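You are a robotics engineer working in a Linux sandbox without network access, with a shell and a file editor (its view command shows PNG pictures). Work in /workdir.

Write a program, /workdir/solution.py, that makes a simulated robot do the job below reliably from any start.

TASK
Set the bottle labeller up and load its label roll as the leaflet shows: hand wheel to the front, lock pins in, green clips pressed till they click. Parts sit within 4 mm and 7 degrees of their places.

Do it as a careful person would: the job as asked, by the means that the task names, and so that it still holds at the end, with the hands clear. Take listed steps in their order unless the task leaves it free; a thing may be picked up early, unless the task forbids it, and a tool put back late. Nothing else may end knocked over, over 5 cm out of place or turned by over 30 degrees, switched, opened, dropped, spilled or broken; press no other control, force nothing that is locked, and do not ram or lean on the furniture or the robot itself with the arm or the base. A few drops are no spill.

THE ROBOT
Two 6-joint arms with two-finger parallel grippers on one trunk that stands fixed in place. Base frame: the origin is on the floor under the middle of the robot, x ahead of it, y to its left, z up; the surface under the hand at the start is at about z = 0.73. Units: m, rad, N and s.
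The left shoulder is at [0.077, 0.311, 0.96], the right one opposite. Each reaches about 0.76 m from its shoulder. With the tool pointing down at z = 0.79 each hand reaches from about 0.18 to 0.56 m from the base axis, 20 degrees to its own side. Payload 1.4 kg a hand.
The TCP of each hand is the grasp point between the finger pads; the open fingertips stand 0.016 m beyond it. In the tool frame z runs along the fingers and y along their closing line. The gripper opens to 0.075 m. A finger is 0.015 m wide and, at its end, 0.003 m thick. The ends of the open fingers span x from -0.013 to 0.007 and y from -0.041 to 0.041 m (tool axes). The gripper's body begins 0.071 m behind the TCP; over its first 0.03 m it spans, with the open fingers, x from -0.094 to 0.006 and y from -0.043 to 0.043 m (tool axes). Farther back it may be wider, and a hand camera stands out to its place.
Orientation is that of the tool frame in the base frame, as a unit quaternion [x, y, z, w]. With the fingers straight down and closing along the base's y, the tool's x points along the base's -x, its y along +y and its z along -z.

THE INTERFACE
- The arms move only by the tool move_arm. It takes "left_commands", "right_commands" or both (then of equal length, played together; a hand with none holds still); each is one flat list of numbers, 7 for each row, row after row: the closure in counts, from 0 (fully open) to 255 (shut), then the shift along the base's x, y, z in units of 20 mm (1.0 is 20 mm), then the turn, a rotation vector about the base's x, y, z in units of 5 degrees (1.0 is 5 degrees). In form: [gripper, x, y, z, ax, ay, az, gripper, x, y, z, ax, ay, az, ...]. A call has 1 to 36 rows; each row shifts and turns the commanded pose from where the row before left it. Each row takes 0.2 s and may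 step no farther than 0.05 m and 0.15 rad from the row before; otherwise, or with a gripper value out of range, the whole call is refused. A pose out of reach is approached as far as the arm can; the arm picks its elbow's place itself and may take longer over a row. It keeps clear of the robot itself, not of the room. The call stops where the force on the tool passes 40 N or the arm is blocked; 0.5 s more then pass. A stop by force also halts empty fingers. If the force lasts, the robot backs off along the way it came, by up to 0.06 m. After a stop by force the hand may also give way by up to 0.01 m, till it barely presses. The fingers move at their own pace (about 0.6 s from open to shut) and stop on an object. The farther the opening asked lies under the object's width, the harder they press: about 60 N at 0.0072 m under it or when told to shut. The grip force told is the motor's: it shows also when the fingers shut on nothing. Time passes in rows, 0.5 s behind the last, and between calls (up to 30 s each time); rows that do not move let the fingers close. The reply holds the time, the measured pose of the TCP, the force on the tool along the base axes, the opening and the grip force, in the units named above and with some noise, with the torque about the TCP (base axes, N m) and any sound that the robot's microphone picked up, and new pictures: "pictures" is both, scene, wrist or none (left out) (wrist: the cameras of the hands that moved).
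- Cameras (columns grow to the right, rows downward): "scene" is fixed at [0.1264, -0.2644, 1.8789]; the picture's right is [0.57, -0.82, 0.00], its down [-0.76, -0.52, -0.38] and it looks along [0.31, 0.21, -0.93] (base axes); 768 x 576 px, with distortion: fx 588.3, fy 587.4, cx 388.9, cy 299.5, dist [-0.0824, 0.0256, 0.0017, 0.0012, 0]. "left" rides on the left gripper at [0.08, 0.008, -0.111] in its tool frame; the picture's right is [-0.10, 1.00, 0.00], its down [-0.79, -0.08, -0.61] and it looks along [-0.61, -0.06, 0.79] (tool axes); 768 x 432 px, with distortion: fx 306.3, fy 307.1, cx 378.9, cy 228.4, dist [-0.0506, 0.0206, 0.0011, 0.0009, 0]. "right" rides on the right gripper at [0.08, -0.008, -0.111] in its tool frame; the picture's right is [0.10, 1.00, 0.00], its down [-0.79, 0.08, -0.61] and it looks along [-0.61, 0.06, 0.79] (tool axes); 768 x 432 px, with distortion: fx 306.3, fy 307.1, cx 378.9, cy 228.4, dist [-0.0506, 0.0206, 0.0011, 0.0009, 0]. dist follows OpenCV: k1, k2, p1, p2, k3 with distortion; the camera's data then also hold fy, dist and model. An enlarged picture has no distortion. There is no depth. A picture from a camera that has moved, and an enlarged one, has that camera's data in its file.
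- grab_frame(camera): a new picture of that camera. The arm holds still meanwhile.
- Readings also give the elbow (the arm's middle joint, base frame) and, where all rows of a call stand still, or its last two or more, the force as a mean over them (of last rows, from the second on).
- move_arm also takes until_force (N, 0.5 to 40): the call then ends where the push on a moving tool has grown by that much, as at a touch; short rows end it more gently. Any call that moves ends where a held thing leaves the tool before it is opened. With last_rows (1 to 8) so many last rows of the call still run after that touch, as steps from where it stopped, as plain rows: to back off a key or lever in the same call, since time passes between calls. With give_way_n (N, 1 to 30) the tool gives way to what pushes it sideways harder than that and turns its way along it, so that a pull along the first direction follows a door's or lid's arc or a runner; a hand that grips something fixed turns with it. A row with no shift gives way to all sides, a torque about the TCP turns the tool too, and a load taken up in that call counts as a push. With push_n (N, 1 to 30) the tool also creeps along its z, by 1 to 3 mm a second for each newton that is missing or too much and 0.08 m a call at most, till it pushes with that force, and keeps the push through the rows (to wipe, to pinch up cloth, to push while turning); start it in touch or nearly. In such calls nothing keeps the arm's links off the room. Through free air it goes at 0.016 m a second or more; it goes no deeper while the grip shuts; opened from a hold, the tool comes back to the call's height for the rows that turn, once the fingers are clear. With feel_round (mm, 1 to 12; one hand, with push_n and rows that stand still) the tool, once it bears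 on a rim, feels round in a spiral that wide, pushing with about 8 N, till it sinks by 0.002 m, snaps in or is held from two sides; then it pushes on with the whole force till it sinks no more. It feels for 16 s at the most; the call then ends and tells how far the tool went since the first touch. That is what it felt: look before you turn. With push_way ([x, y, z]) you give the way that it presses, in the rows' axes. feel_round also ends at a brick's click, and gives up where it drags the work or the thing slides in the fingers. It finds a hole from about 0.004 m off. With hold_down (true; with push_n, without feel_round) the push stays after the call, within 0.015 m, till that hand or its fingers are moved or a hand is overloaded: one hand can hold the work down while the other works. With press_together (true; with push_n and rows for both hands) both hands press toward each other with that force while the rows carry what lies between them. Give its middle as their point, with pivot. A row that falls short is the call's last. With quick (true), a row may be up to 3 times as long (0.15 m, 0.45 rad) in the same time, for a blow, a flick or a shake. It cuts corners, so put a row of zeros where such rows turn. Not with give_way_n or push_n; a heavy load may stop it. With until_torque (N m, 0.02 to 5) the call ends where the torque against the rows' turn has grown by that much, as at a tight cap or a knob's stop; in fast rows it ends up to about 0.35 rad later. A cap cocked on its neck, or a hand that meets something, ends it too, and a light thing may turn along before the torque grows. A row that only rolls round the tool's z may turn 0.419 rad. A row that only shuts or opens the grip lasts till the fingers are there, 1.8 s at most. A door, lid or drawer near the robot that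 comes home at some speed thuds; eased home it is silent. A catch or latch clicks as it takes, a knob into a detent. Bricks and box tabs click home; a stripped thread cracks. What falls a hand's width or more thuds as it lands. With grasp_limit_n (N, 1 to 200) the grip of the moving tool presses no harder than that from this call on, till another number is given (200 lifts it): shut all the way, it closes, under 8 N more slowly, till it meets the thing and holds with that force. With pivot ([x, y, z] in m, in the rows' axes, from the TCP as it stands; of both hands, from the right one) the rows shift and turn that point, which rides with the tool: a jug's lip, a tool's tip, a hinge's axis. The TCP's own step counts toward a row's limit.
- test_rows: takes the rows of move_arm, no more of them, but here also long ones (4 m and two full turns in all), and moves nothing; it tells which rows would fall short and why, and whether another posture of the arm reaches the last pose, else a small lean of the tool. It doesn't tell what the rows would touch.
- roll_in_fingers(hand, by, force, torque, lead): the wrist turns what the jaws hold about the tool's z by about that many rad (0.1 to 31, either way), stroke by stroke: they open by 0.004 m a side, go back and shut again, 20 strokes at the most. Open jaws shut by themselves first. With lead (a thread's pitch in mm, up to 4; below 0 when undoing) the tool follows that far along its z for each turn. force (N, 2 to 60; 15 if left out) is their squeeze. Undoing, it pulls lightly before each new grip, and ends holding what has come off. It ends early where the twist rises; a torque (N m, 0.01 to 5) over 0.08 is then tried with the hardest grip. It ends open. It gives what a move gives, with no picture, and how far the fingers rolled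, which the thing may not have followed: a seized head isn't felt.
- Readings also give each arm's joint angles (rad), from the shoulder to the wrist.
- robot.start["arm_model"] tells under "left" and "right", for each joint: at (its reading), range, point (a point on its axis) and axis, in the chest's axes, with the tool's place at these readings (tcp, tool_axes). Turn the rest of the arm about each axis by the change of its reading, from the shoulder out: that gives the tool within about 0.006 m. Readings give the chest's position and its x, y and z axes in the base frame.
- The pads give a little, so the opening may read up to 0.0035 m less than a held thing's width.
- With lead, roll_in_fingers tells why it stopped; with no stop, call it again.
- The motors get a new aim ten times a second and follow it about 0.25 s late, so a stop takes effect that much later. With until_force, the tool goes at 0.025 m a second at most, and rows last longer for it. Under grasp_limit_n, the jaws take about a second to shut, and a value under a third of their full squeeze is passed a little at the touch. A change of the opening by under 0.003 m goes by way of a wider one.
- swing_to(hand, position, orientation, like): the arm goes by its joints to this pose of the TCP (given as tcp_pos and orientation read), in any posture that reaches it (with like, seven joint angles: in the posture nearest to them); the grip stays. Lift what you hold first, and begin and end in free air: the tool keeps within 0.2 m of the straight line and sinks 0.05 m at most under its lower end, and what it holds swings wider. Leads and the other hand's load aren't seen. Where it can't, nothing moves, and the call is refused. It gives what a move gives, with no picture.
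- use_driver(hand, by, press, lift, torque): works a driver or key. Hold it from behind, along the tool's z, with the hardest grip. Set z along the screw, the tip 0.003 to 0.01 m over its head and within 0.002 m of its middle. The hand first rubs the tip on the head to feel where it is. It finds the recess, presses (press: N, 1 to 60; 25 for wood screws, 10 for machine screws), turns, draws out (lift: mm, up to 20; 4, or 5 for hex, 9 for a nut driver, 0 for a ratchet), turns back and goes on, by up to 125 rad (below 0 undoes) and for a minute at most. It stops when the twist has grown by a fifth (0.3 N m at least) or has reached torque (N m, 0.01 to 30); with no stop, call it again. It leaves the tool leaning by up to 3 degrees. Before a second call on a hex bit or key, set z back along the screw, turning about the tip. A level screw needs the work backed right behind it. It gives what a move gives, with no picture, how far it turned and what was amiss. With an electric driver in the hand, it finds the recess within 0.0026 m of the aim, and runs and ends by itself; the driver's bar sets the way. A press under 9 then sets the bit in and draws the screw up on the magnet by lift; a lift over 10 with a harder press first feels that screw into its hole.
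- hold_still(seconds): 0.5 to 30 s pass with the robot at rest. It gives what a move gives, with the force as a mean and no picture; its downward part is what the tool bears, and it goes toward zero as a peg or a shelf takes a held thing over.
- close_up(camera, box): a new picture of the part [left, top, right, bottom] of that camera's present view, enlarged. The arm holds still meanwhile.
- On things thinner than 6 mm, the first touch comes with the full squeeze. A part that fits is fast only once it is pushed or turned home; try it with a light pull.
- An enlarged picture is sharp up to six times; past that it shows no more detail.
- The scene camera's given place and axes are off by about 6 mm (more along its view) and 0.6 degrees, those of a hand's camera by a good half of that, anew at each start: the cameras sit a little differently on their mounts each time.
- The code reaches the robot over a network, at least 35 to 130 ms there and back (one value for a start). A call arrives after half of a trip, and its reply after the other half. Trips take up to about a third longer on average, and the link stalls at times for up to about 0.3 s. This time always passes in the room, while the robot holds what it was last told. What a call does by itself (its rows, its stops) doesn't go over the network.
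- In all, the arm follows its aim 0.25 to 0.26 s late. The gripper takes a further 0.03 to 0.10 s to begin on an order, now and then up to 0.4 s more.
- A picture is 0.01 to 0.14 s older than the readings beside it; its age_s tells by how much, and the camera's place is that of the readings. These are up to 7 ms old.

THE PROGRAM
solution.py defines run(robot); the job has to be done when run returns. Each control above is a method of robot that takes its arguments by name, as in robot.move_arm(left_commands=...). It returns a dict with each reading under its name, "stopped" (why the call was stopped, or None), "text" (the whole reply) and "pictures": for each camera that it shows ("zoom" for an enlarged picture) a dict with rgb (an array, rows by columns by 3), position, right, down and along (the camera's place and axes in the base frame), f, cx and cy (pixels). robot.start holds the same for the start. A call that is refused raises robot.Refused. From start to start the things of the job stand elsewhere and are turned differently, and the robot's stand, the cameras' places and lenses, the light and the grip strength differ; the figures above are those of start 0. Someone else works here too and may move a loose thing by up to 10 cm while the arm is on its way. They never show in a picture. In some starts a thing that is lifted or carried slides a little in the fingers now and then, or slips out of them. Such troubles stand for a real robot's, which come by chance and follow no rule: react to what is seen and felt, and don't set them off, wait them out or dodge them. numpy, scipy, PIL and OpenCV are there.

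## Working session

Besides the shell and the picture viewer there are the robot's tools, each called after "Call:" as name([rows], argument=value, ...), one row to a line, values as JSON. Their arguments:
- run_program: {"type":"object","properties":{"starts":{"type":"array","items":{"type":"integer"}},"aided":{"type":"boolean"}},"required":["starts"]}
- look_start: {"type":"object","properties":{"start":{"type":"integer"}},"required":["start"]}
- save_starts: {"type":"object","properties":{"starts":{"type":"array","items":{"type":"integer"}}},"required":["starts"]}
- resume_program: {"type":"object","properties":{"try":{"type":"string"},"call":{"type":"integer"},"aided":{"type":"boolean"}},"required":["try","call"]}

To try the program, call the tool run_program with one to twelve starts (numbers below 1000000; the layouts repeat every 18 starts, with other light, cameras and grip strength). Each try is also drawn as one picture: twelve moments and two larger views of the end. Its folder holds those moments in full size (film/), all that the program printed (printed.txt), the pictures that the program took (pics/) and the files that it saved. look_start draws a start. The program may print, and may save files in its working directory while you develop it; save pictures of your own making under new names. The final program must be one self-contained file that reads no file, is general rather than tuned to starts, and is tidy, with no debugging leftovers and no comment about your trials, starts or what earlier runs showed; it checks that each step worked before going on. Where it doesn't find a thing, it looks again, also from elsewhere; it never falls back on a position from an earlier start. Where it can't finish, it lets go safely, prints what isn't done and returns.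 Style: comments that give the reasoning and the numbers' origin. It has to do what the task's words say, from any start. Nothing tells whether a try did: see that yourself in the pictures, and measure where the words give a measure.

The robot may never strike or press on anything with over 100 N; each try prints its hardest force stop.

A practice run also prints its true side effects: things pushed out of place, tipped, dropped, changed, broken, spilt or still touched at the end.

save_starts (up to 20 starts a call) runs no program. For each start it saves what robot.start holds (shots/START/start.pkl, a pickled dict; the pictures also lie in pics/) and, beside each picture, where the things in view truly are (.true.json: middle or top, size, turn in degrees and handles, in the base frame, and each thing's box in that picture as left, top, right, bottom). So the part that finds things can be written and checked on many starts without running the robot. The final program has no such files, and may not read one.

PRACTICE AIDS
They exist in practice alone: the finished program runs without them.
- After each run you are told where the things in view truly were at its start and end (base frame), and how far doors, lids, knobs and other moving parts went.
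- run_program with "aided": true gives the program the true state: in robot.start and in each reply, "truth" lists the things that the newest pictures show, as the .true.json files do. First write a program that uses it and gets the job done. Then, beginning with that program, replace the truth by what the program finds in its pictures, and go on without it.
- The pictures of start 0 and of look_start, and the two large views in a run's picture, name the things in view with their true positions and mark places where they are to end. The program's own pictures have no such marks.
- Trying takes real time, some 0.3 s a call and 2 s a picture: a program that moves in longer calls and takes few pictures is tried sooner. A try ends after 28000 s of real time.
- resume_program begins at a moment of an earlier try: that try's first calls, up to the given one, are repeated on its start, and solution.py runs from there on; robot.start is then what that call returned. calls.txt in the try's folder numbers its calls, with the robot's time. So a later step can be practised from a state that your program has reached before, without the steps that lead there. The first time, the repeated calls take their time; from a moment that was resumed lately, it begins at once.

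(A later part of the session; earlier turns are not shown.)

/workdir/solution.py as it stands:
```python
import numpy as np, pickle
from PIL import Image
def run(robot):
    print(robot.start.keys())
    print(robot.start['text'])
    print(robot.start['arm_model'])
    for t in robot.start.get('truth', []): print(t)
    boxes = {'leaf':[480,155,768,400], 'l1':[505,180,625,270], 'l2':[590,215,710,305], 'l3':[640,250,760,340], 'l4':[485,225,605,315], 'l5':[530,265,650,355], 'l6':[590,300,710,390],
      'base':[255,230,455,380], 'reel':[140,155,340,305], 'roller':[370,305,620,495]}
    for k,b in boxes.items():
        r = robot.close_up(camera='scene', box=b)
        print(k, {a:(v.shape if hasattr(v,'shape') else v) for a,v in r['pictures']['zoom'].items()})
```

View /workdir/pics/m0.png

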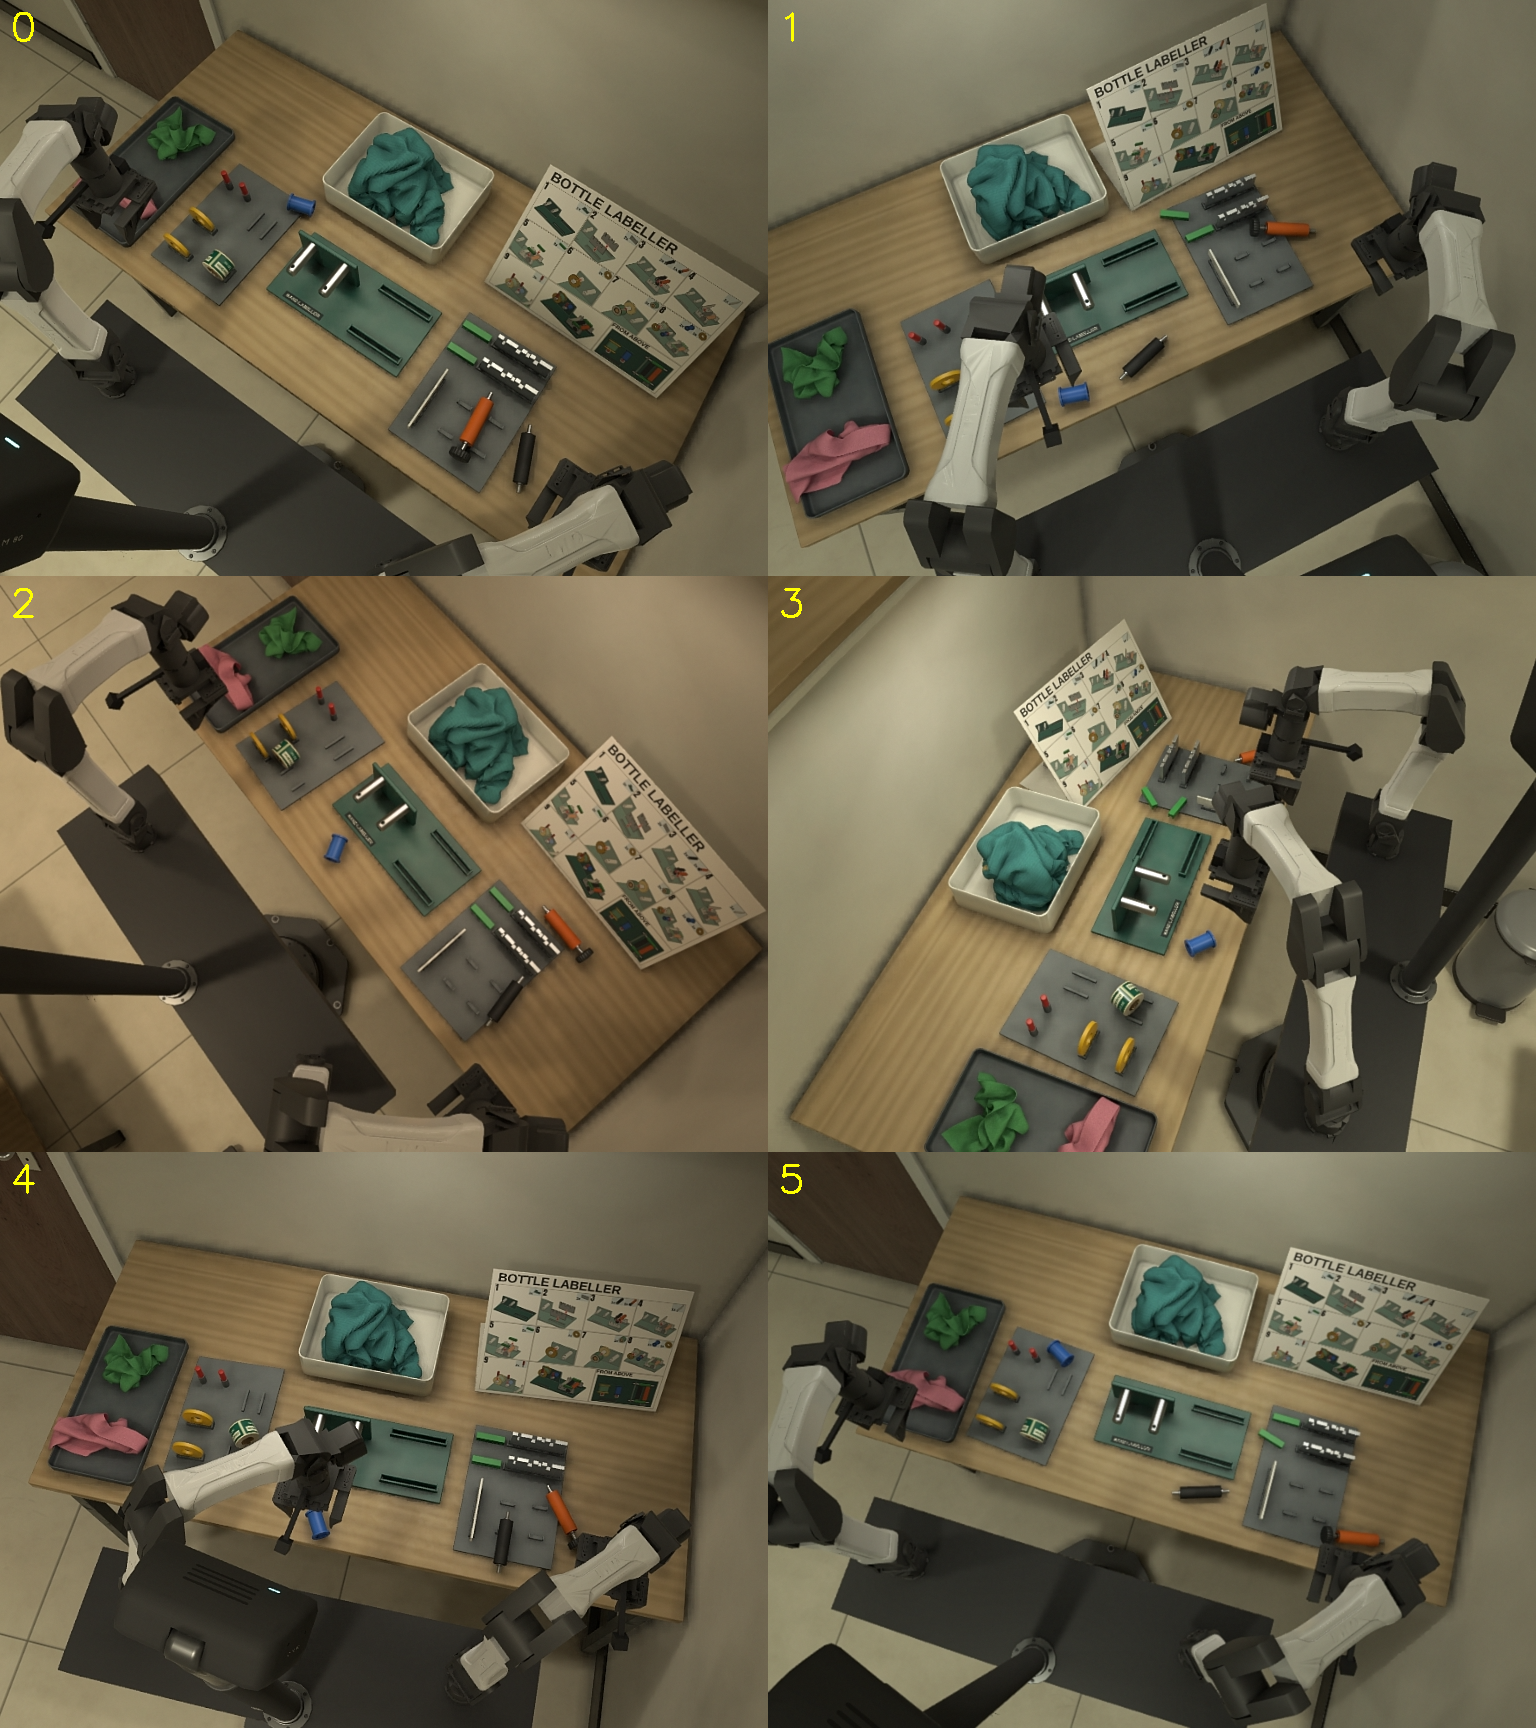

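View /workdir/pics/m1.png

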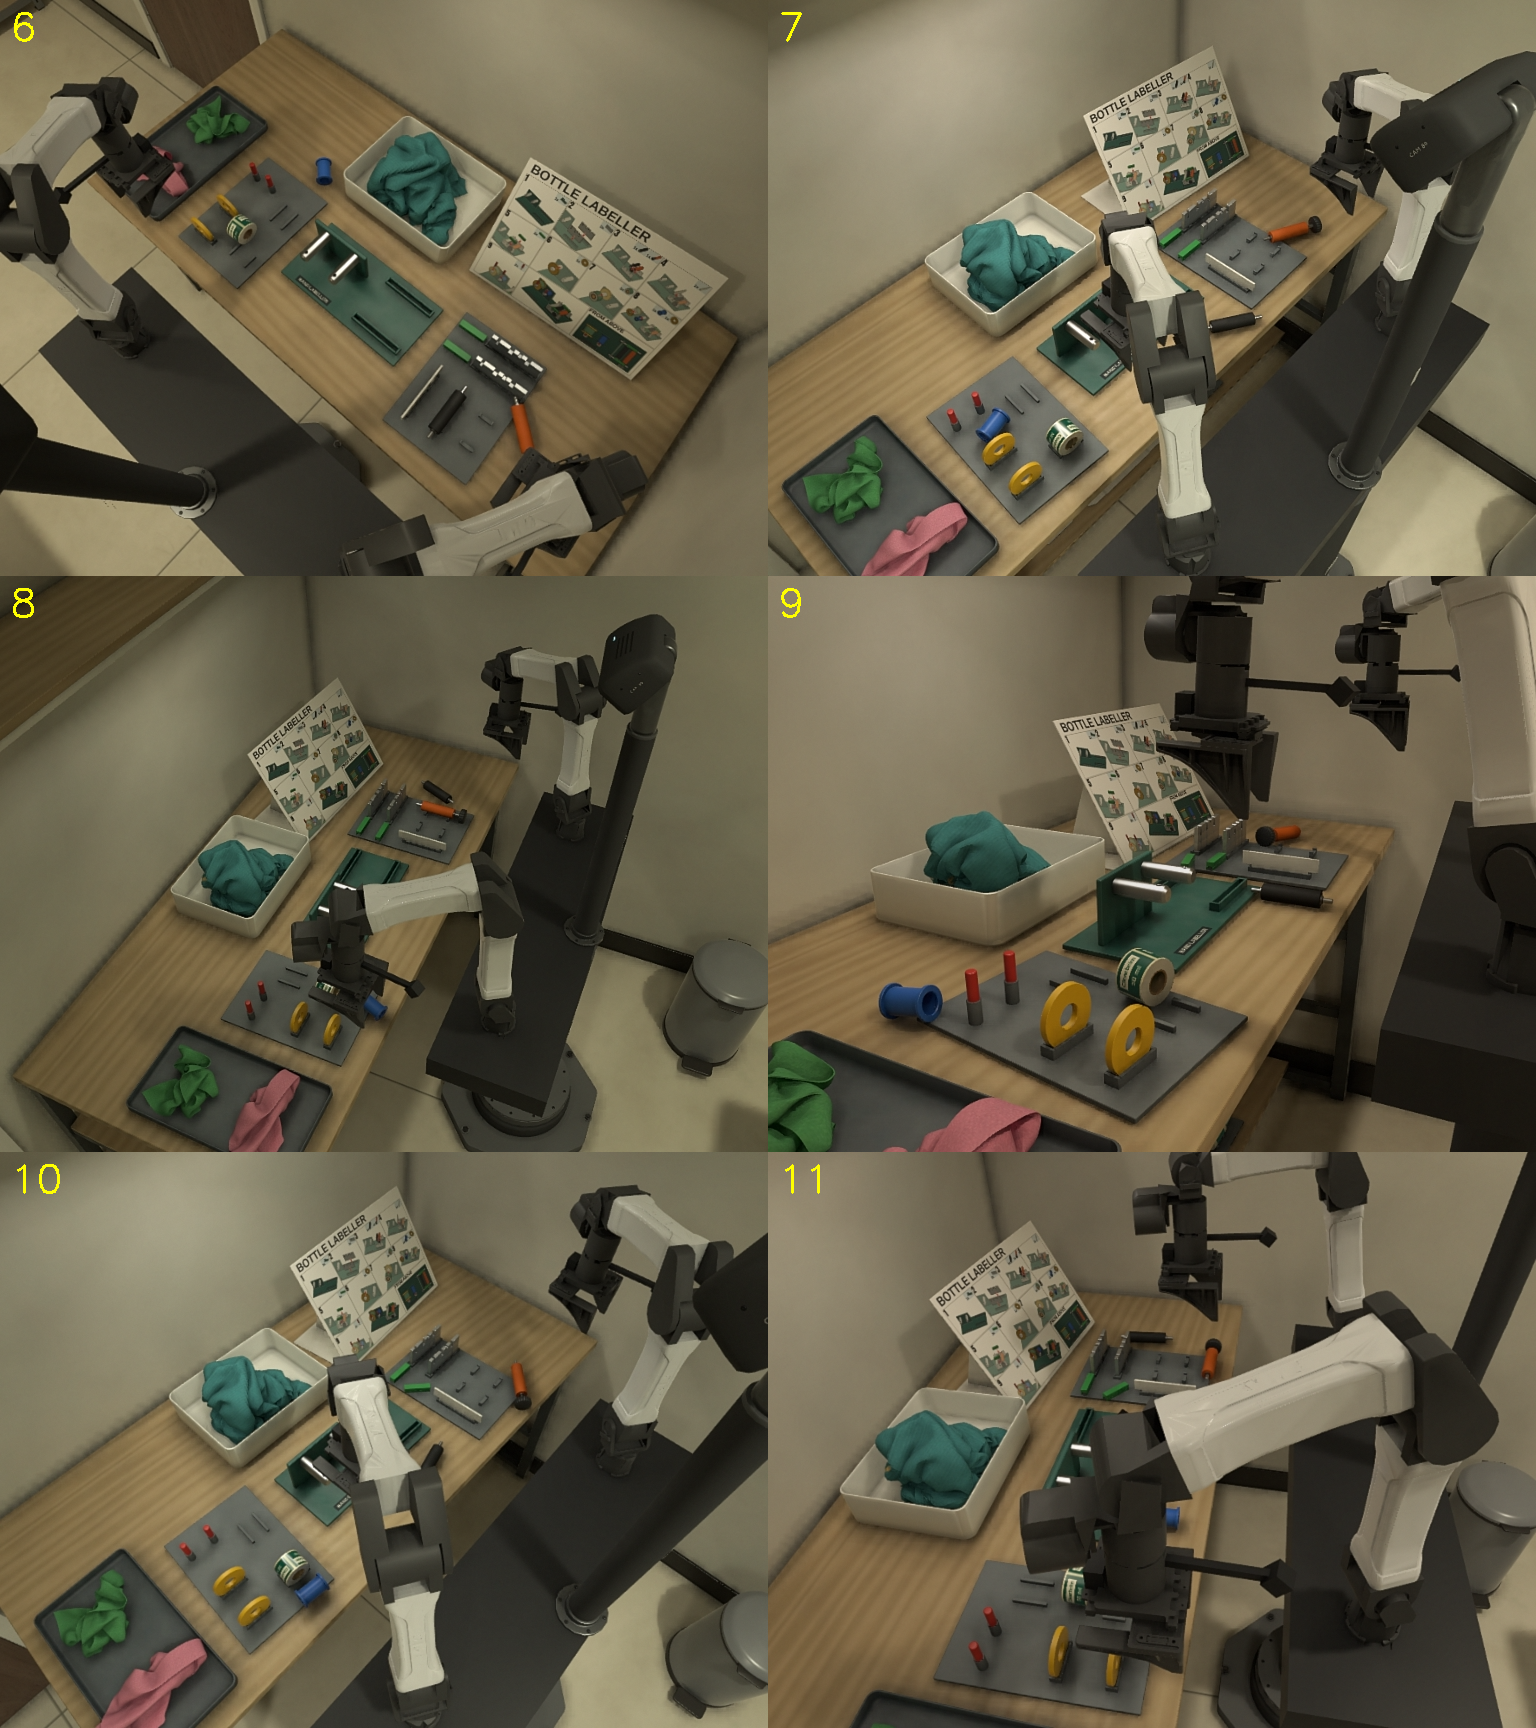

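View /workdir/pics/m2.png

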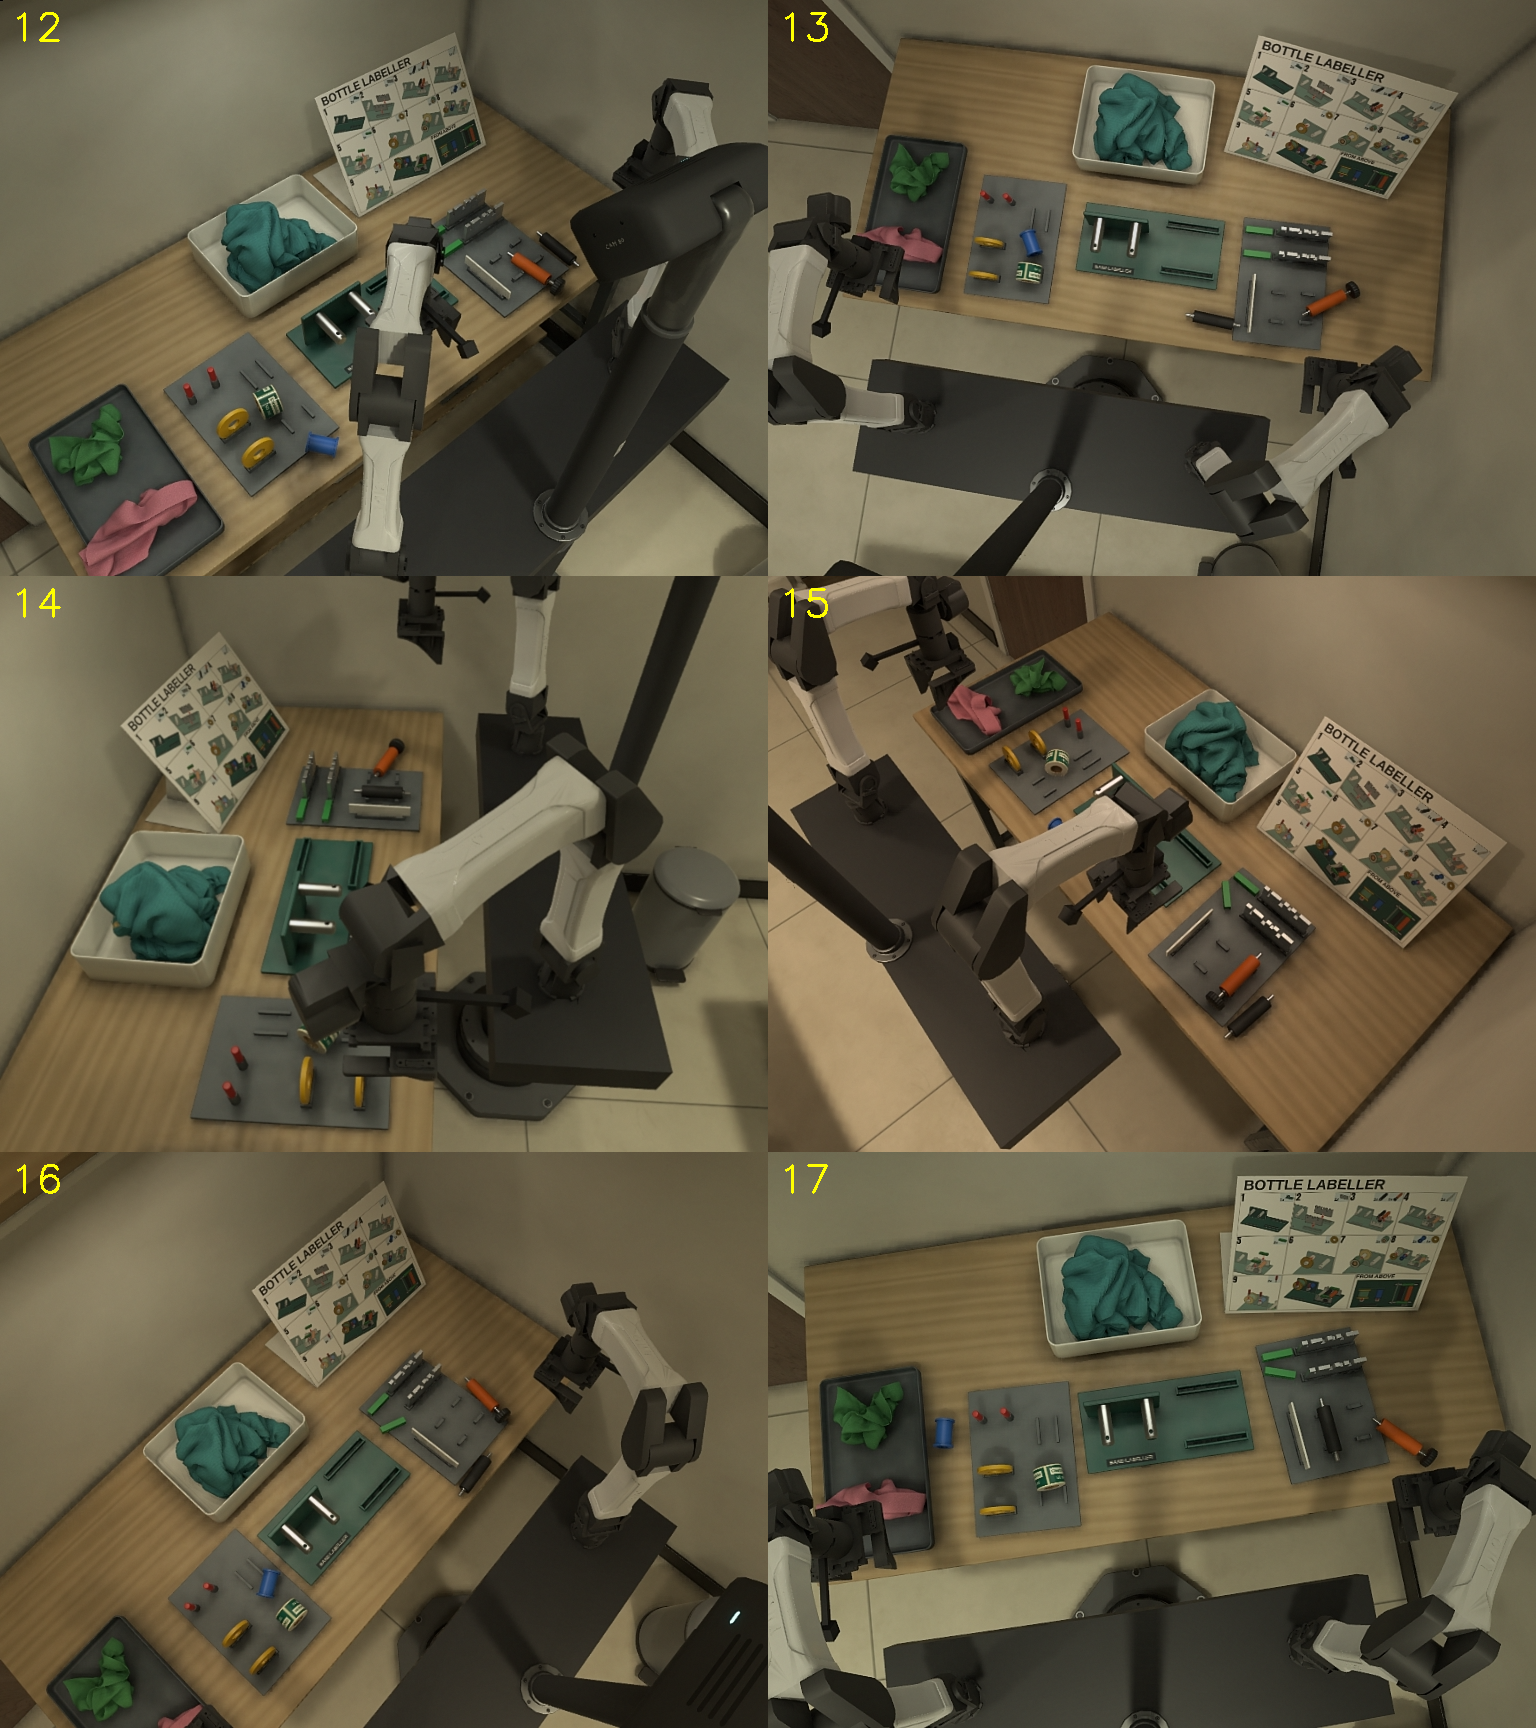

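```bash
cd /workdir
python3 - <<'EOF'
import pickle, json, numpy as np
for s in range(18):
    d=pickle.load(open(f'shots/{s}/start.pkl','rb'))
    print(s,d['left_tcp_pos'],d['left_orientation'],d['right_tcp_pos'],d['right_orientation'], d['pictures']['left']['f'], d['pictures']['left']['cx'], d['pictures']['left']['dist'], d['pictures']['right']['f'])
T=json.load(open(f'shots/1/pics/000_scene.true.json'))['things']
print([t for t in T if 'base' in t['name']])
names=set()
for s in range(18):
    for c in ['scene','left','right']:
        for t in json.load(open(f'shots/{s}/pics/000_{c}.true.json'))['things']:
            if t['name'] not in names: names.add(t['name']); print(t)
d=pickle.load(open(f'shots/0/start.pkl','rb'))
print(d['pictures']['left'].keys())
EOF
pip list 2>/dev/null
```

```text
0 [0.26, 0.4605, 0.9617] [-0.006, 1.0, -0.008, -0.011] [0.2634, -0.4614, 0.9601] [0.008, 1.0, 0.002, -0.01] 306.3 378.9 [-0.0506  0.0206  0.0011  0.0009  0.    ] 306.3
1 [0.3134, 0.1216, 0.9913] [0.008, 1.0, -0.003, 0.01] [0.2491, -0.4823, 0.9606] [0.005, 1.0, 0.001, -0.008] 306.3 378.9 [-0.0506  0.0206  0.0011  0.0009  0.    ] 306.3
2 [0.2913, 0.4105, 0.9631] [-0.007, 1.0, 0.003, -0.016] [0.2209, -0.5062, 0.997] [0.005, 1.0, 0.004, -0.002] 306.3 378.9 [-0.0506  0.0206  0.0011  0.0009  0.    ] 306.3
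3 [0.2739, -0.0069, 0.9667] [0.01, 1.0, -0.002, 0.01] [0.2733, -0.2867, 0.9859] [-0.004, 1.0, 0.005, 0.008] 306.3 378.9 [-0.0506  0.0206  0.0011  0.0009  0.    ] 306.3
4 [0.2743, 0.0272, 0.9653] [0.008, 1.0, -0.005, 0.014] [0.2289, -0.5055, 0.96] [0.008, 1.0, -0.003, -0.002] 306.3 378.9 [-0.0506  0.0206  0.0011  0.0009  0.    ] 306.3
5 [0.2891, 0.4105, 0.961] [-0.008, 1.0, 0.0, -0.019] [0.2194, -0.5067, 0.9644] [0.007, 1.0, -0.01, 0.002] 306.3 378.9 [-0.0506  0.0206  0.0011  0.0009  0.    ] 306.3
6 [0.2519, 0.4746, 0.96] [-0.008, 1.0, -0.002, -0.005] [0.2709, -0.4462, 0.9615] [0.007, 1.0, 0.005, -0.014] 306.3 378.9 [-0.0506  0.0206  0.0011  0.0009  0.    ] 306.3
7 [0.3141, 0.1135, 0.964] [0.007, 1.0, -0.003, 0.005] [0.2528, -0.4691, 0.9592] [0.009, 1.0, 0.009, -0.01] 306.3 378.9 [-0.0506  0.0206  0.0011  0.0009  0.    ] 306.3
8 [0.2737, 0.4421, 0.9979] [-0.006, 1.0, 0.0, -0.009] [0.2441, -0.4764, 0.9614] [0.008, 1.0, 0.004, -0.015] 306.3 378.9 [-0.0506  0.0206  0.0011  0.0009  0.    ] 306.3
9 [0.3511, 0.1807, 0.9637] [0.003, 1.0, -0.007, 0.004] [0.2703, -0.4515, 0.9594] [0.008, 1.0, 0.004, -0.01] 306.3 378.9 [-0.0506  0.0206  0.0011  0.0009  0.    ] 306.3
10 [0.3178, 0.0986, 0.9654] [0.009, 1.0, -0.012, 0.003] [0.2571, -0.4731, 1.0035] [0.007, 1.0, 0.003, -0.002] 306.3 378.9 [-0.0506  0.0206  0.0011  0.0009  0.    ] 306.3
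11 [0.2916, 0.4105, 0.9611] [-0.005, 1.0, 0.003, -0.015] [0.3263, -0.2231, 1.0018] [-0.005, 1.0, 0.004, 0.003] 306.3 378.9 [-0.0506  0.0206  0.0011  0.0009  0.    ] 306.3
12 [0.2743, 0.0036, 0.9661] [0.01, 1.0, -0.001, 0.011] [0.2078, -0.5169, 1.0203] [0.006, 1.0, -0.001, -0.004] 306.3 378.9 [-0.0506  0.0206  0.0011  0.0009  0.    ] 306.3
13 [0.2954, 0.3969, 0.9604] [-0.006, 1.0, 0.0, -0.019] [0.2047, -0.5129, 0.9626] [0.005, 1.0, -0.007, 0.0] 306.3 378.9 [-0.0506  0.0206  0.0011  0.0009  0.    ] 306.3
14 [0.2579, 0.4612, 0.961] [-0.008, 1.0, -0.008, -0.012] [0.2648, -0.4599, 1.0014] [0.007, 1.0, 0.002, -0.01] 306.3 378.9 [-0.0506  0.0206  0.0011  0.0009  0.    ] 306.3
15 [0.2991, 0.3899, 0.9817] [-0.009, 1.0, 0.005, -0.019] [0.2896, -0.2716, 0.9628] [-0.004, 1.0, 0.0, 0.007] 306.3 378.9 [-0.0506  0.0206  0.0011  0.0009  0.    ] 306.3
16 [0.2815, 0.4314, 1.0044] [-0.006, 1.0, 0.005, -0.013] [0.2365, -0.4928, 0.9608] [0.008, 1.0, 0.001, -0.01] 306.3 378.9 [-0.0506  0.0206  0.0011  0.0009  0.    ] 306.3
17 [0.2941, 0.4024, 0.9621] [-0.007, 1.0, 0.002, -0.019] [0.215, -0.5149, 0.9626] [0.008, 1.0, -0.006, 0.002] 306.3 378.9 [-0.0506  0.0206  0.0011  0.0009  0.    ] 306.3
[{'name': 'labeller base', 'centre': [0.52, -0.025, 0.782], 'size': [0.34, 0.17, 0.105], 'yaw': -90.0, 'tilt': 0, 'foot_top_z': [0.73, 0.835], 'box': [270, 229, 421, 355]}]
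{'name': 'yellow guide disc', 'centre': [0.345, 0.457, 0.772], 'size': [0.068, 0.008, 0.068], 'yaw': -91.0, 'tilt': 0, 'foot_top_z': [0.738, 0.806], 'box': [163, 232, 190, 257]}
{'name': 'label roll', 'centre': [0.363, 0.352, 0.766], 'size': [0.056, 0.04, 0.056], 'yaw': -91.0, 'tilt': 0, 'foot_top_z': [0.738, 0.794], 'box': [202, 250, 235, 280]}
{'name': 'blue take-up spool', 'centre': [0.585, 0.304, 0.755], 'size': [0.04, 0.056, 0.04], 'yaw': 19.0, 'tilt': 8, 'foot_top_z': [0.731, 0.779], 'box': [287, 193, 316, 218]}
{'name': 'red lock pin', 'centre': [0.535, 0.479, 0.77], 'size': [0.013, 0.013, 0.06], 'yaw': -91.0, 'tilt': 0, 'foot_top_z': [0.74, 0.8], 'box': [221, 170, 231, 183]}
{'name': 'side plate', 'centre': [0.5, -0.28, 0.765], 'size': [0.12, 0.008, 0.055], 'yaw': -90.0, 'tilt': 0, 'foot_top_z': [0.738, 0.793], 'box': [479, 357, 539, 401]}
{'name': 'orange drive roller', 'centre': [0.391, -0.275, 0.755], 'size': [0.039, 0.146, 0.039], 'yaw': -85.0, 'tilt': 3, 'foot_top_z': [0.731, 0.779], 'box': [449, 392, 494, 463]}
{'name': 'black roller', 'centre': [0.392, -0.386, 0.744], 'size': [0.028, 0.132, 0.028], 'yaw': 110.0, 'tilt': 0, 'foot_top_z': [0.73, 0.758], 'box': [512, 424, 536, 494]}
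{'name': 'white peel plate', 'centre': [0.38, -0.173, 0.756], 'size': [0.004, 0.136, 0.036], 'yaw': -90.0, 'tilt': 0, 'foot_top_z': [0.738, 0.774], 'box': [407, 368, 448, 429]}
{'name': 'green axle clip', 'centre': [0.5, -0.177, 0.745], 'size': [0.064, 0.015, 0.015], 'yaw': -90.0, 'tilt': 0, 'foot_top_z': [0.738, 0.753], 'box': [446, 342, 477, 366]}
{'name': 'reel board', 'centre': [0.449, 0.406, 0.748], 'size': [0.21, 0.3, 0.036], 'yaw': -91.0, 'tilt': 0, 'foot_top_z': [0.73, 0.766], 'box': [151, 163, 303, 306]}
{'name': 'pink cleaning cloth', 'centre': [0.38, 0.673, 0.755], 'corners': [[0.321, 0.794, 0.739], [0.353, 0.579, 0.767], [0.389, 0.57, 0.747], [0.399, 0.791, 0.757]], 'top_z': 0.782, 'box': [72, 176, 158, 221]}
{'name': 'roller board', 'centre': [0.44, -0.245, 0.74], 'size': [0.21, 0.3, 0.021], 'yaw': -90.0, 'tilt': 0, 'foot_top_z': [0.73, 0.751], 'box': [388, 312, 557, 493]}
{'name': 'labeller base', 'centre': [0.52, -0.025, 0.782], 'size': [0.34, 0.17, 0.105], 'yaw': -90.0, 'tilt': 0, 'foot_top_z': [0.73, 0.835], 'box': [270, 229, 421, 355]}
{'name': 'washing tray', 'centre': [0.52, 0.57, 0.742], 'size': [0.21, 0.38, 0.025], 'yaw': -90.0, 'tilt': 0, 'foot_top_z': [0.73, 0.755], 'box': [188, 19, 340, 158]}
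dict_keys(['position', 'right', 'down', 'along', 'f', 'cx', 'cy', 'fy', 'dist', 'model', 'age_s', 'rgb'])
```

```bash
mkdir -p /workdir/dev; cd /workdir/dev; cat > kin0.py <<'EOF'
import numpy as np, pickle
from scipy.spatial.transform import Rotation as Rot
def rv(v): return Rot.from_rotvec(v).as_matrix()
def pose(R,p):
    T=np.eye(4);T[:3,:3]=R;T[:3,3]=p;return T
DOWN=np.diag([-1.,1,-1])
class Kin:
    def __init__(s,m,chest=(0,0,0.96)):
        k=[0,1,3,4,5,6]
        s.at=np.array(m['at'])[k]; s.rng=np.array(m['range'])[k]; s.pt=np.array(m['point'])[k]+chest
        s.ax=np.array(m['axis'])[k]; s.ax/=np.linalg.norm(s.ax,axis=1)[:,None]
        R=np.array(m['tool_axes']).T; u,_,vt=np.linalg.svd(R)
        s.T0=pose(u@vt,np.array(m['tcp'])+chest)
    def fk(s,q,jac=False):
        T=np.eye(4); A=[];P=[]
        for i in range(6):
            A.append(T[:3,:3]@s.ax[i]); P.append(T[:3,:3]@s.pt[i]+T[:3,3])
            R=rv(s.ax[i]*(q[i]-s.at[i])); T=T@pose(R,s.pt[i]-R@s.pt[i])
        T=T@s.T0
        if not jac: return T
        A=np.array(A);P=np.array(P)
        return T,np.vstack([np.cross(A,T[:3,3]-P).T,A.T]),P
    def ik(s,T,q=None):
        q=s.at.copy() if q is None else q.copy()
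        for i in range(60):
            F,J,_=s.fk(q,True)
            e=np.r_[T[:3,3]-F[:3,3],0.2*Rot.from_matrix(T[:3,:3]@F[:3,:3].T).as_rotvec()]
            if np.abs(e).max()<1e-5: break
            J=J*np.array([1,1,1,.2,.2,.2])[:,None]
            d=J.T@np.linalg.solve(J@J.T+1e-5*np.eye(6),e)
            q=np.clip(q+d*min(1,.4/np.abs(d).max()),s.rng[:,0],s.rng[:,1])
        return q,np.linalg.norm(e)
if __name__=='__main__':
    d=pickle.load(open('../shots/0/start.pkl','rb'))
    k=Kin(d['arm_model']['right'])
    for s in [1,3,15]:
        d2=pickle.load(open(f'../shots/{s}/start.pkl','rb'))
        q=np.array(d2['right_joint angles'])[[0,1,3,4,5,6]]
        print(k.fk(q)[:3,3],d2['right_tcp_pos'])
    for name,p in [('rear socket',(0.58,-0.07,0.78)),('rear socket2',(0.58,-0.22,0.78)),('front sock',(0.47,-0.07,0.78)),('plate far',(0.63,-0.478,0.78)),('plate',(0.608,-0.38,0.78))]:
        for yaw in [0,90,-90,180]:
            out=[]
            for ly,lx in [(0,0),(0,20),(0,-20),(0,40),(10,0),(10,20),(20,0),(30,0),(45,0)]:
                R=rv([np.radians(lx),0,0])@rv([0,-np.radians(ly),0])@rv([0,0,np.radians(yaw)])@DOWN
                q,e=k.ik(pose(R,p))
                out.append(f"{ly},{lx}:{'%.2f'%q[2] if e<1e-3 else 'x%.0f'%(e*1000)}")
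            print(name,yaw,' '.join(out))
EOF
python3 kin0.py
```

```text
[ 0.24865759 -0.48242779  0.96059785] [0.2491, -0.4823, 0.9606]
[ 0.27305209 -0.28645143  0.98572921] [0.2733, -0.2867, 0.9859]
[ 0.28964443 -0.27173057  0.96315957] [0.2896, -0.2716, 0.9628]
rear socket 0 0,0:x78 0,20:x49 0,-20:x104 0,40:x30 10,0:x42 10,20:x29 20,0:0.39 30,0:1.03 45,0:1.47
rear socket 90 0,0:x57 0,20:x22 0,-20:x86 0,40:0.60 10,0:x20 10,20:0.78 20,0:0.77 30,0:1.15 45,0:1.48
rear socket -90 0,0:x22 0,20:0.53 0,-20:x46 0,40:0.79 10,0:0.80 10,20:1.09 20,0:1.20 30,0:1.47 45,0:1.76
rear socket 180 0,0:x304 0,20:x288 0,-20:x328 0,40:x279 10,0:x307 10,20:x128 20,0:x308 30,0:x306 45,0:x297
rear socket2 0 0,0:x37 0,20:x27 0,-20:x43 0,40:x32 10,0:0.50 10,20:0.69 20,0:1.10 30,0:1.43 45,0:1.79
rear socket2 90 0,0:x2 0,20:0.66 0,-20:x18 0,40:0.72 10,0:1.02 10,20:1.16 20,0:1.36 30,0:1.61 45,0:1.89
rear socket2 -90 0,0:0.66 0,20:0.70 0,-20:x3 0,40:0.53 10,0:1.16 10,20:1.19 20,0:1.47 30,0:1.71 45,0:1.99
rear socket2 180 0,0:x247 0,20:x225 0,-20:x273 0,40:x200 10,0:x249 10,20:x190 20,0:x249 30,0:x248 45,0:x245
front sock 0 0,0:0.85 0,20:1.19 0,-20:x36 0,40:1.38 10,0:1.22 10,20:1.49 20,0:1.49 30,0:1.71 45,0:1.99
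front sock 90 0,0:1.03 0,20:1.38 0,-20:x10 0,40:1.61 10,0:1.32 10,20:1.62 20,0:1.55 30,0:1.74 45,0:1.96
front sock -90 0,0:1.38 0,20:1.59 0,-20:x16 0,40:1.69 10,0:1.63 10,20:1.82 20,0:1.84 30,0:2.02 45,0:2.24
front sock 180 0,0:x324 0,20:x304 0,-20:x351 0,40:x294 10,0:x329 10,20:x107 20,0:x332 30,0:x331 45,0:x323
plate far 0 0,0:x106 0,20:x113 0,-20:x86 0,40:x124 10,0:x67 10,20:x94 20,0:x27 30,0:0.72 45,0:1.30
plate far 90 0,0:x53 0,20:x56 0,-20:x38 0,40:x73 10,0:x12 10,20:x37 20,0:0.91 30,0:1.27 45,0:1.61
plate far -90 0,0:x77 0,20:x91 0,-20:x53 0,40:x112 10,0:x38 10,20:x72 20,0:x1 30,0:0.98 45,0:1.38
plate far 180 0,0:x156 0,20:x145 0,-20:x168 0,40:x144 10,0:x149 10,20:x295 20,0:x149 30,0:x151 45,0:x159
plate 0 0,0:x65 0,20:x68 0,-20:x56 0,40:x78 10,0:x24 10,20:x40 20,0:0.79 30,0:1.22 45,0:1.63
plate 90 0,0:x16 0,20:x22 0,-20:x14 0,40:x34 10,0:0.87 10,20:0.70 20,0:1.27 30,0:1.54 45,0:1.84
plate -90 0,0:x31 0,20:x46 0,-20:x18 0,40:x59 10,0:0.67 10,20:x11 20,0:1.15 30,0:1.44 45,0:1.75
plate 180 0,0:x184 0,20:x160 0,-20:x206 0,40:x141 10,0:x183 10,20:x259 20,0:x183 30,0:x184 45,0:x188
```

```bash
cd /workdir/dev; cat > mot0.py <<'EOF'
import numpy as np, pickle, time
from scipy.spatial.transform import Rotation as Rot
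def rv(v): return Rot.from_rotvec(v).as_matrix()
def lg(R): return Rot.from_matrix(R).as_rotvec()
def pose(R,p):
    T=np.eye(4);T[:3,:3]=R;T[:3,3]=p;return T
DOWN=np.diag([-1.,1,-1])
def ori(yaw=0,lean=0,side=0):
    return rv([np.radians(side),0,0])@rv([0,-np.radians(lean),0])@rv([0,0,np.radians(yaw)])@DOWN
LOG=[]
np.set_printoptions(precision=4,suppress=True,linewidth=200)
class Arm:
    def __init__(s,robot,h):
        s.r=robot;s.h=h;s.last=robot.start;s.cmd=s.read();s.grip=0
    def read(s):
        return pose(Rot.from_quat(s.last[s.h+'_orientation']).as_matrix(),s.last[s.h+'_tcp_pos'])
    def go(s,T,step=0.03,grip=None,hold=0,**kw):
        if grip is not None: s.grip=grip
        d=T[:3,3]-s.cmd[:3,3]; w=lg(T[:3,:3]@s.cmd[:3,:3].T)
        n=int(max(1,np.ceil(np.linalg.norm(d)/step),np.ceil(np.linalg.norm(w)/0.12)))
        rows=[s.grip,*(d/n/0.02),*(np.degrees(w)/n/5)]*n+[s.grip,0,0,0,0,0,0]*hold
        s.last=s.r.move_arm(**{s.h+'_commands':[float(x) for x in rows]},**kw)
        s.cmd=T.copy()
        F=s.read()
        print(s.h,'t',s.last['t'],'err mm',(F[:3,3]-T[:3,3])*1e3,'deg',np.degrees(lg(F[:3,:3]@T[:3,:3].T)).round(2),'F',s.last[s.h+'_force'],s.last['stopped'])
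        LOG.append(('go',s.h,T.copy(),{k:v for k,v in s.last.items() if k!='pictures'}))
        return s.last
    def pic(s,cam=None,box=None):
        cam=cam or s.h
        r=s.r.grab_frame(camera=cam) if box is None else s.r.close_up(camera=cam,box=box)
        LOG.append(('pic',s.h,cam,box,r))
        return r
EOF
cat mot0.py > ../solution.py; cat >> ../solution.py <<'EOF'
def run(robot):
    import os; print(os.getcwd(), os.listdir('.'), os.path.exists('/workdir/dev/mot0.py'))
    R=Arm(robot,'right');L=Arm(robot,'left')
    t=time.time()
    views=[((0.42,-0.25,0.90),0,0),((0.47,-0.27,0.85),0,10),((0.36,-0.2,0.85),0,0),((0.42,-0.02,0.88),0,0),((0.45,-0.02,0.83),0,20),((0.42,0.12,0.90),0,20),((0.46,-0.02,0.85),-90,0),((0.46,-0.05,0.85),90,0),((0.45,-0.25,0.86),-90,0),((0.38,-0.2,0.84),-90,0),((0.38,-0.22,0.84),90,0)]
    for p,yaw,lean in views:
        T=pose(ori(yaw,lean),p)
        R.go(T,pictures='none')
        r=R.pic()
    print(r.keys(), r['text'])
    R.go(pose(ori(0,0),(0.35,-0.3,0.95)),pictures='none')
    views=[((0.36,0.40,0.90),0,0),((0.50,0.43,0.85),0,10),((0.33,0.42,0.85),0,20),((0.42,0.18,0.88),0,10),((0.42,0.17,0.84),0,30),((0.45,0.22,0.88),-70,0)]
    for p,yaw,lean in views:
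        T=pose(ori(yaw,lean),p)
        L.go(T,pictures='none')
        r=L.pic()
    print(L.last['text'])
    print('real',time.time()-t)
    pickle.dump(LOG,open('log.pkl','wb'))
EOF
```

```text
(no output)
```

Call:
run_program(starts=[0], aided=true)

```text
start 0: the program ran to its end; ended at 48 s after 35 calls; force stops 0; side effects: none; picture: runs/003_start0/film.png
truly, at the start (base frame, m): yellow guide disc middle [0.345, 0.457, 0.772], turned -91.0 degrees; yellow guide disc middle [0.425, 0.456, 0.772], turned -91.0 degrees; label roll middle [0.363, 0.352, 0.766], turned -91.0 degrees; blue take-up spool middle [0.585, 0.304, 0.755], turned 19.0 degrees; red lock pin middle [0.535, 0.479, 0.77], turned -91.0 degrees; red lock pin middle [0.535, 0.424, 0.77], turned -91.0 degrees; side plate middle [0.5, -0.28, 0.765], turned -90.0 degrees; side plate middle [0.558, -0.28, 0.765], turned -90.0 degrees; orange drive roller middle [0.391, -0.275, 0.755], turned -85.0 degrees; black roller middle [0.392, -0.386, 0.744], turned 110.0 degrees; white peel plate middle [0.38, -0.173, 0.756], turned -90.0 degrees; green axle clip middle [0.5, -0.177, 0.745], turned -90.0 degrees; green axle clip middle [0.558, -0.177, 0.745], turned -90.0 degrees; reel board middle [0.449, 0.406, 0.748], turned -91.0 degrees; pink cleaning cloth middle [0.38, 0.673, 0.755]; roller board middle [0.44, -0.245, 0.74], turned -90.0 degrees
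truly, at the end (base frame, m): yellow guide disc middle [0.345, 0.457, 0.772], turned -91.0 degrees; yellow guide disc middle [0.425, 0.456, 0.772], turned -91.0 degrees; label roll middle [0.363, 0.352, 0.766], turned -91.0 degrees; blue take-up spool middle [0.585, 0.304, 0.755], turned 19.0 degrees; side plate middle [0.5, -0.28, 0.765], turned -90.0 degrees; side plate middle [0.558, -0.28, 0.765], turned -90.0 degrees; orange drive roller middle [0.391, -0.275, 0.755], turned -85.0 degrees; black roller middle [0.392, -0.386, 0.744], turned 110.0 degrees; white peel plate middle [0.38, -0.173, 0.756], turned -90.0 degrees; green axle clip middle [0.5, -0.177, 0.745], turned -90.0 degrees; green axle clip middle [0.558, -0.177, 0.745], turned -90.0 degrees; labeller base middle [0.47, 0.075, 0.782], turned -90.0 degrees; roller board middle [0.44, -0.245, 0.74], turned -90.0 degrees; reel board middle [0.449, 0.406, 0.748], turned -91.0 degrees; teal t-shirt middle [0.747, 0.153, 0.778]; shirt basket middle [0.755, 0.13, 0.77], turned -90.0 degrees
ns/003_start0 ['.link', 'solution.py', 'printed.txt', 'pics'] True
right t 2.4 err mm [-7.7 -2.3  5.8] deg [0.46 0.23 1.26] F [-6.7, -1.3, -1.5] None
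right t 3.6 err mm [-3.3  6.2 12.2] deg [ 1.1   0.36 -0.71] F [0.7, 1.3, 2.6] None
right t 5.2 err mm [ 4.7 -1.9 -7.3] deg [0.34 0.   1.03] F [6.7, 1.2, -2.7] None
right t 7.2 err mm [7.7 5.7 6.3] deg [ 2.64 -2.75  1.03] F [-7.7, -6.5, -2.2] None
right t 8.4 err mm [-13.5  -7.5 -14.1] deg [-1.74  5.18  0.62] F [7.3, 4.3, -2.3] None
right t 10.0 err mm [ 14.7 -14.9   1.4] deg [ 4.17 -2.39  1.43] F [-2.6, -2.9, 0.6] None
right t 13.5 err mm [ -1.  -34.3 -30.6] deg [-2.92  2.27  2.43] F [8.7, 4.2, -0.1] None
right t 19.7 err mm [  2.8 -37.5 -28.6] deg [-2.27  1.95 -1.86] F [9.5, 5.7, -0.5] None
right t 25.7 err mm [ -1.9 -29.6 -25.7] deg [-1.05  2.84  2.35] F [8.0, -0.8, -1.6] None
right t 26.9 err mm [ -4.1 -32.7 -20. ] deg [-1.22  3.16  1.38] F [4.9, -0.2, -1.7] None
right t 32.9 err mm [  1.3 -33.9 -19.4] deg [-1.46  2.11 -2.84] F [6.1, 0.9, 0.0] None
dict_keys(['stopped', 'text', 'taken', 'truth', 'pictures']) taken
right t 36.3 err mm [  5.8 -29.5 -28. ] deg [-0.8   1.15  2.29] F [0.5, 0.3, -3.5] None
left t 37.9 err mm [-11.7  -0.4   0.8] deg [-0.8   1.72 -0.8 ] F [-5.5, -1.4, -1.4] None
left t 39.6 err mm [-7.7  4.5  6.7] deg [ 0.81  0.94 -0.04] F [-7.8, -1.3, -0.6] None
left t 41.5 err mm [-8.6 -4.4 -3.6] deg [-0.54  3.09  1.07] F [4.2, 0.1, 0.2] None
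left t 43.9 err mm [ 4.  -2.8  4.6] deg [-1.6  -2.29 -1.41] F [-5.8, 2.4, -0.2] None
left t 45.1 err mm [-14.2   4.8 -11. ] deg [ 1.04  5.29 -0.79] F [6.3, -0.5, -1.4] None
left t 47.9 err mm [ 0.7 -6.3  3.9] deg [-0.85 -2.21  1.44] F [-7.7, 2.3, -1.4] None
t: 47.9
left_tcp_pos: [0.4507, 0.2137, 0.8839]
left_orientation: [0.563, 0.826, 0.005, 0.02]
left_force: [-7.7, 2.3, -1.4]
left_moment: [-0.01, -0.11, 0.01]
left_finger_gap: 0.0748
left_gripper_force: 0.1
left_joint angles: [0.302, 0.602, 0.0, 1.419, 1.079, 1.569, -0.895]
left_elbow: [0.2239, 0.2507, 1.1793]
right_tcp_pos: [0.3553, -0.3291, 0.9242]
right_orientation: [-0.011, 1.0, -0.007, -0.009]
right_force: [1.1, 0.0, -2.8]
right_moment: [-0.1, -0.05, 0.1]
right_finger_gap: 0.075
right_gripper_force: 0.1
right_joint angles: [-0.075, 0.297, 0.0, 1.709, 1.154, 1.587, -0.098]
right_elbow: [0.1558, -0.3075, 1.2112]
left joints allow a turn about the tool's z of: [1.047, -3.142]
chest position: [-0.0001, 0.0001, 0.9601]
chest axes: [[1.0, 0.0, 0.0], [0.0, 1.0, 0.0], [0.0, 0.0, 1.0]]
real 35.118210554122925
```

```bash
cd /workdir; cat > dev/tile.py <<'EOF'
import sys, cv2, numpy as np
def tile(files,out,cols=2,scale=1.0,gain=1.0):
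    ims=[cv2.imread(f) if isinstance(f,str) else f for f in files]
    ims=[cv2.resize(i,None,fx=scale,fy=scale,interpolation=cv2.INTER_AREA) if scale!=1 else i for i in ims]
    h=max(i.shape[0] for i in ims);w=max(i.shape[1] for i in ims)
    rows=(len(ims)+cols-1)//cols
    M=np.zeros((rows*h,cols*w,3),np.uint8)
    for k,i in enumerate(ims):
        if gain!=1: i=(255*(i/255.)**(1/gain)).astype(np.uint8)
        M[k//cols*h:k//cols*h+i.shape[0],k%cols*w:k%cols*w+i.shape[1]]=i
        if isinstance(files[k],str): cv2.putText(M,files[k].split('/')[-1][:-4],(k%cols*w+4,k//cols*h+16),0,.5,(0,255,255),1)
    cv2.imwrite(out,M)
if __name__=='__main__':
    tile(sys.argv[5:],sys.argv[1],int(sys.argv[2]),float(sys.argv[3]),float(sys.argv[4]))
EOF
ls runs/003_start0/pics/*.png | tr '\n' ' '; P=runs/003_start0/pics; python3 dev/tile.py pics/t.png 2 1 1.2 $P/00[1-8]_right.png
```

```text
runs/003_start0/pics/000_left.png runs/003_start0/pics/000_right.png runs/003_start0/pics/000_scene.png runs/003_start0/pics/002_right.png runs/003_start0/pics/004_right.png runs/003_start0/pics/007_right.png runs/003_start0/pics/009_right.png runs/003_start0/pics/011_right.png runs/003_start0/pics/013_right.png runs/003_start0/pics/016_right.png runs/003_start0/pics/019_right.png runs/003_start0/pics/022_right.png runs/003_start0/pics/024_right.png runs/003_start0/pics/027_right.png runs/003_start0/pics/030_left.png runs/003_start0/pics/033_left.png runs/003_start0/pics/035_left.png runs/003_start0/pics/037_left.png runs/003_start0/pics/040_left.png runs/003_start0/pics/042_left.png 
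```

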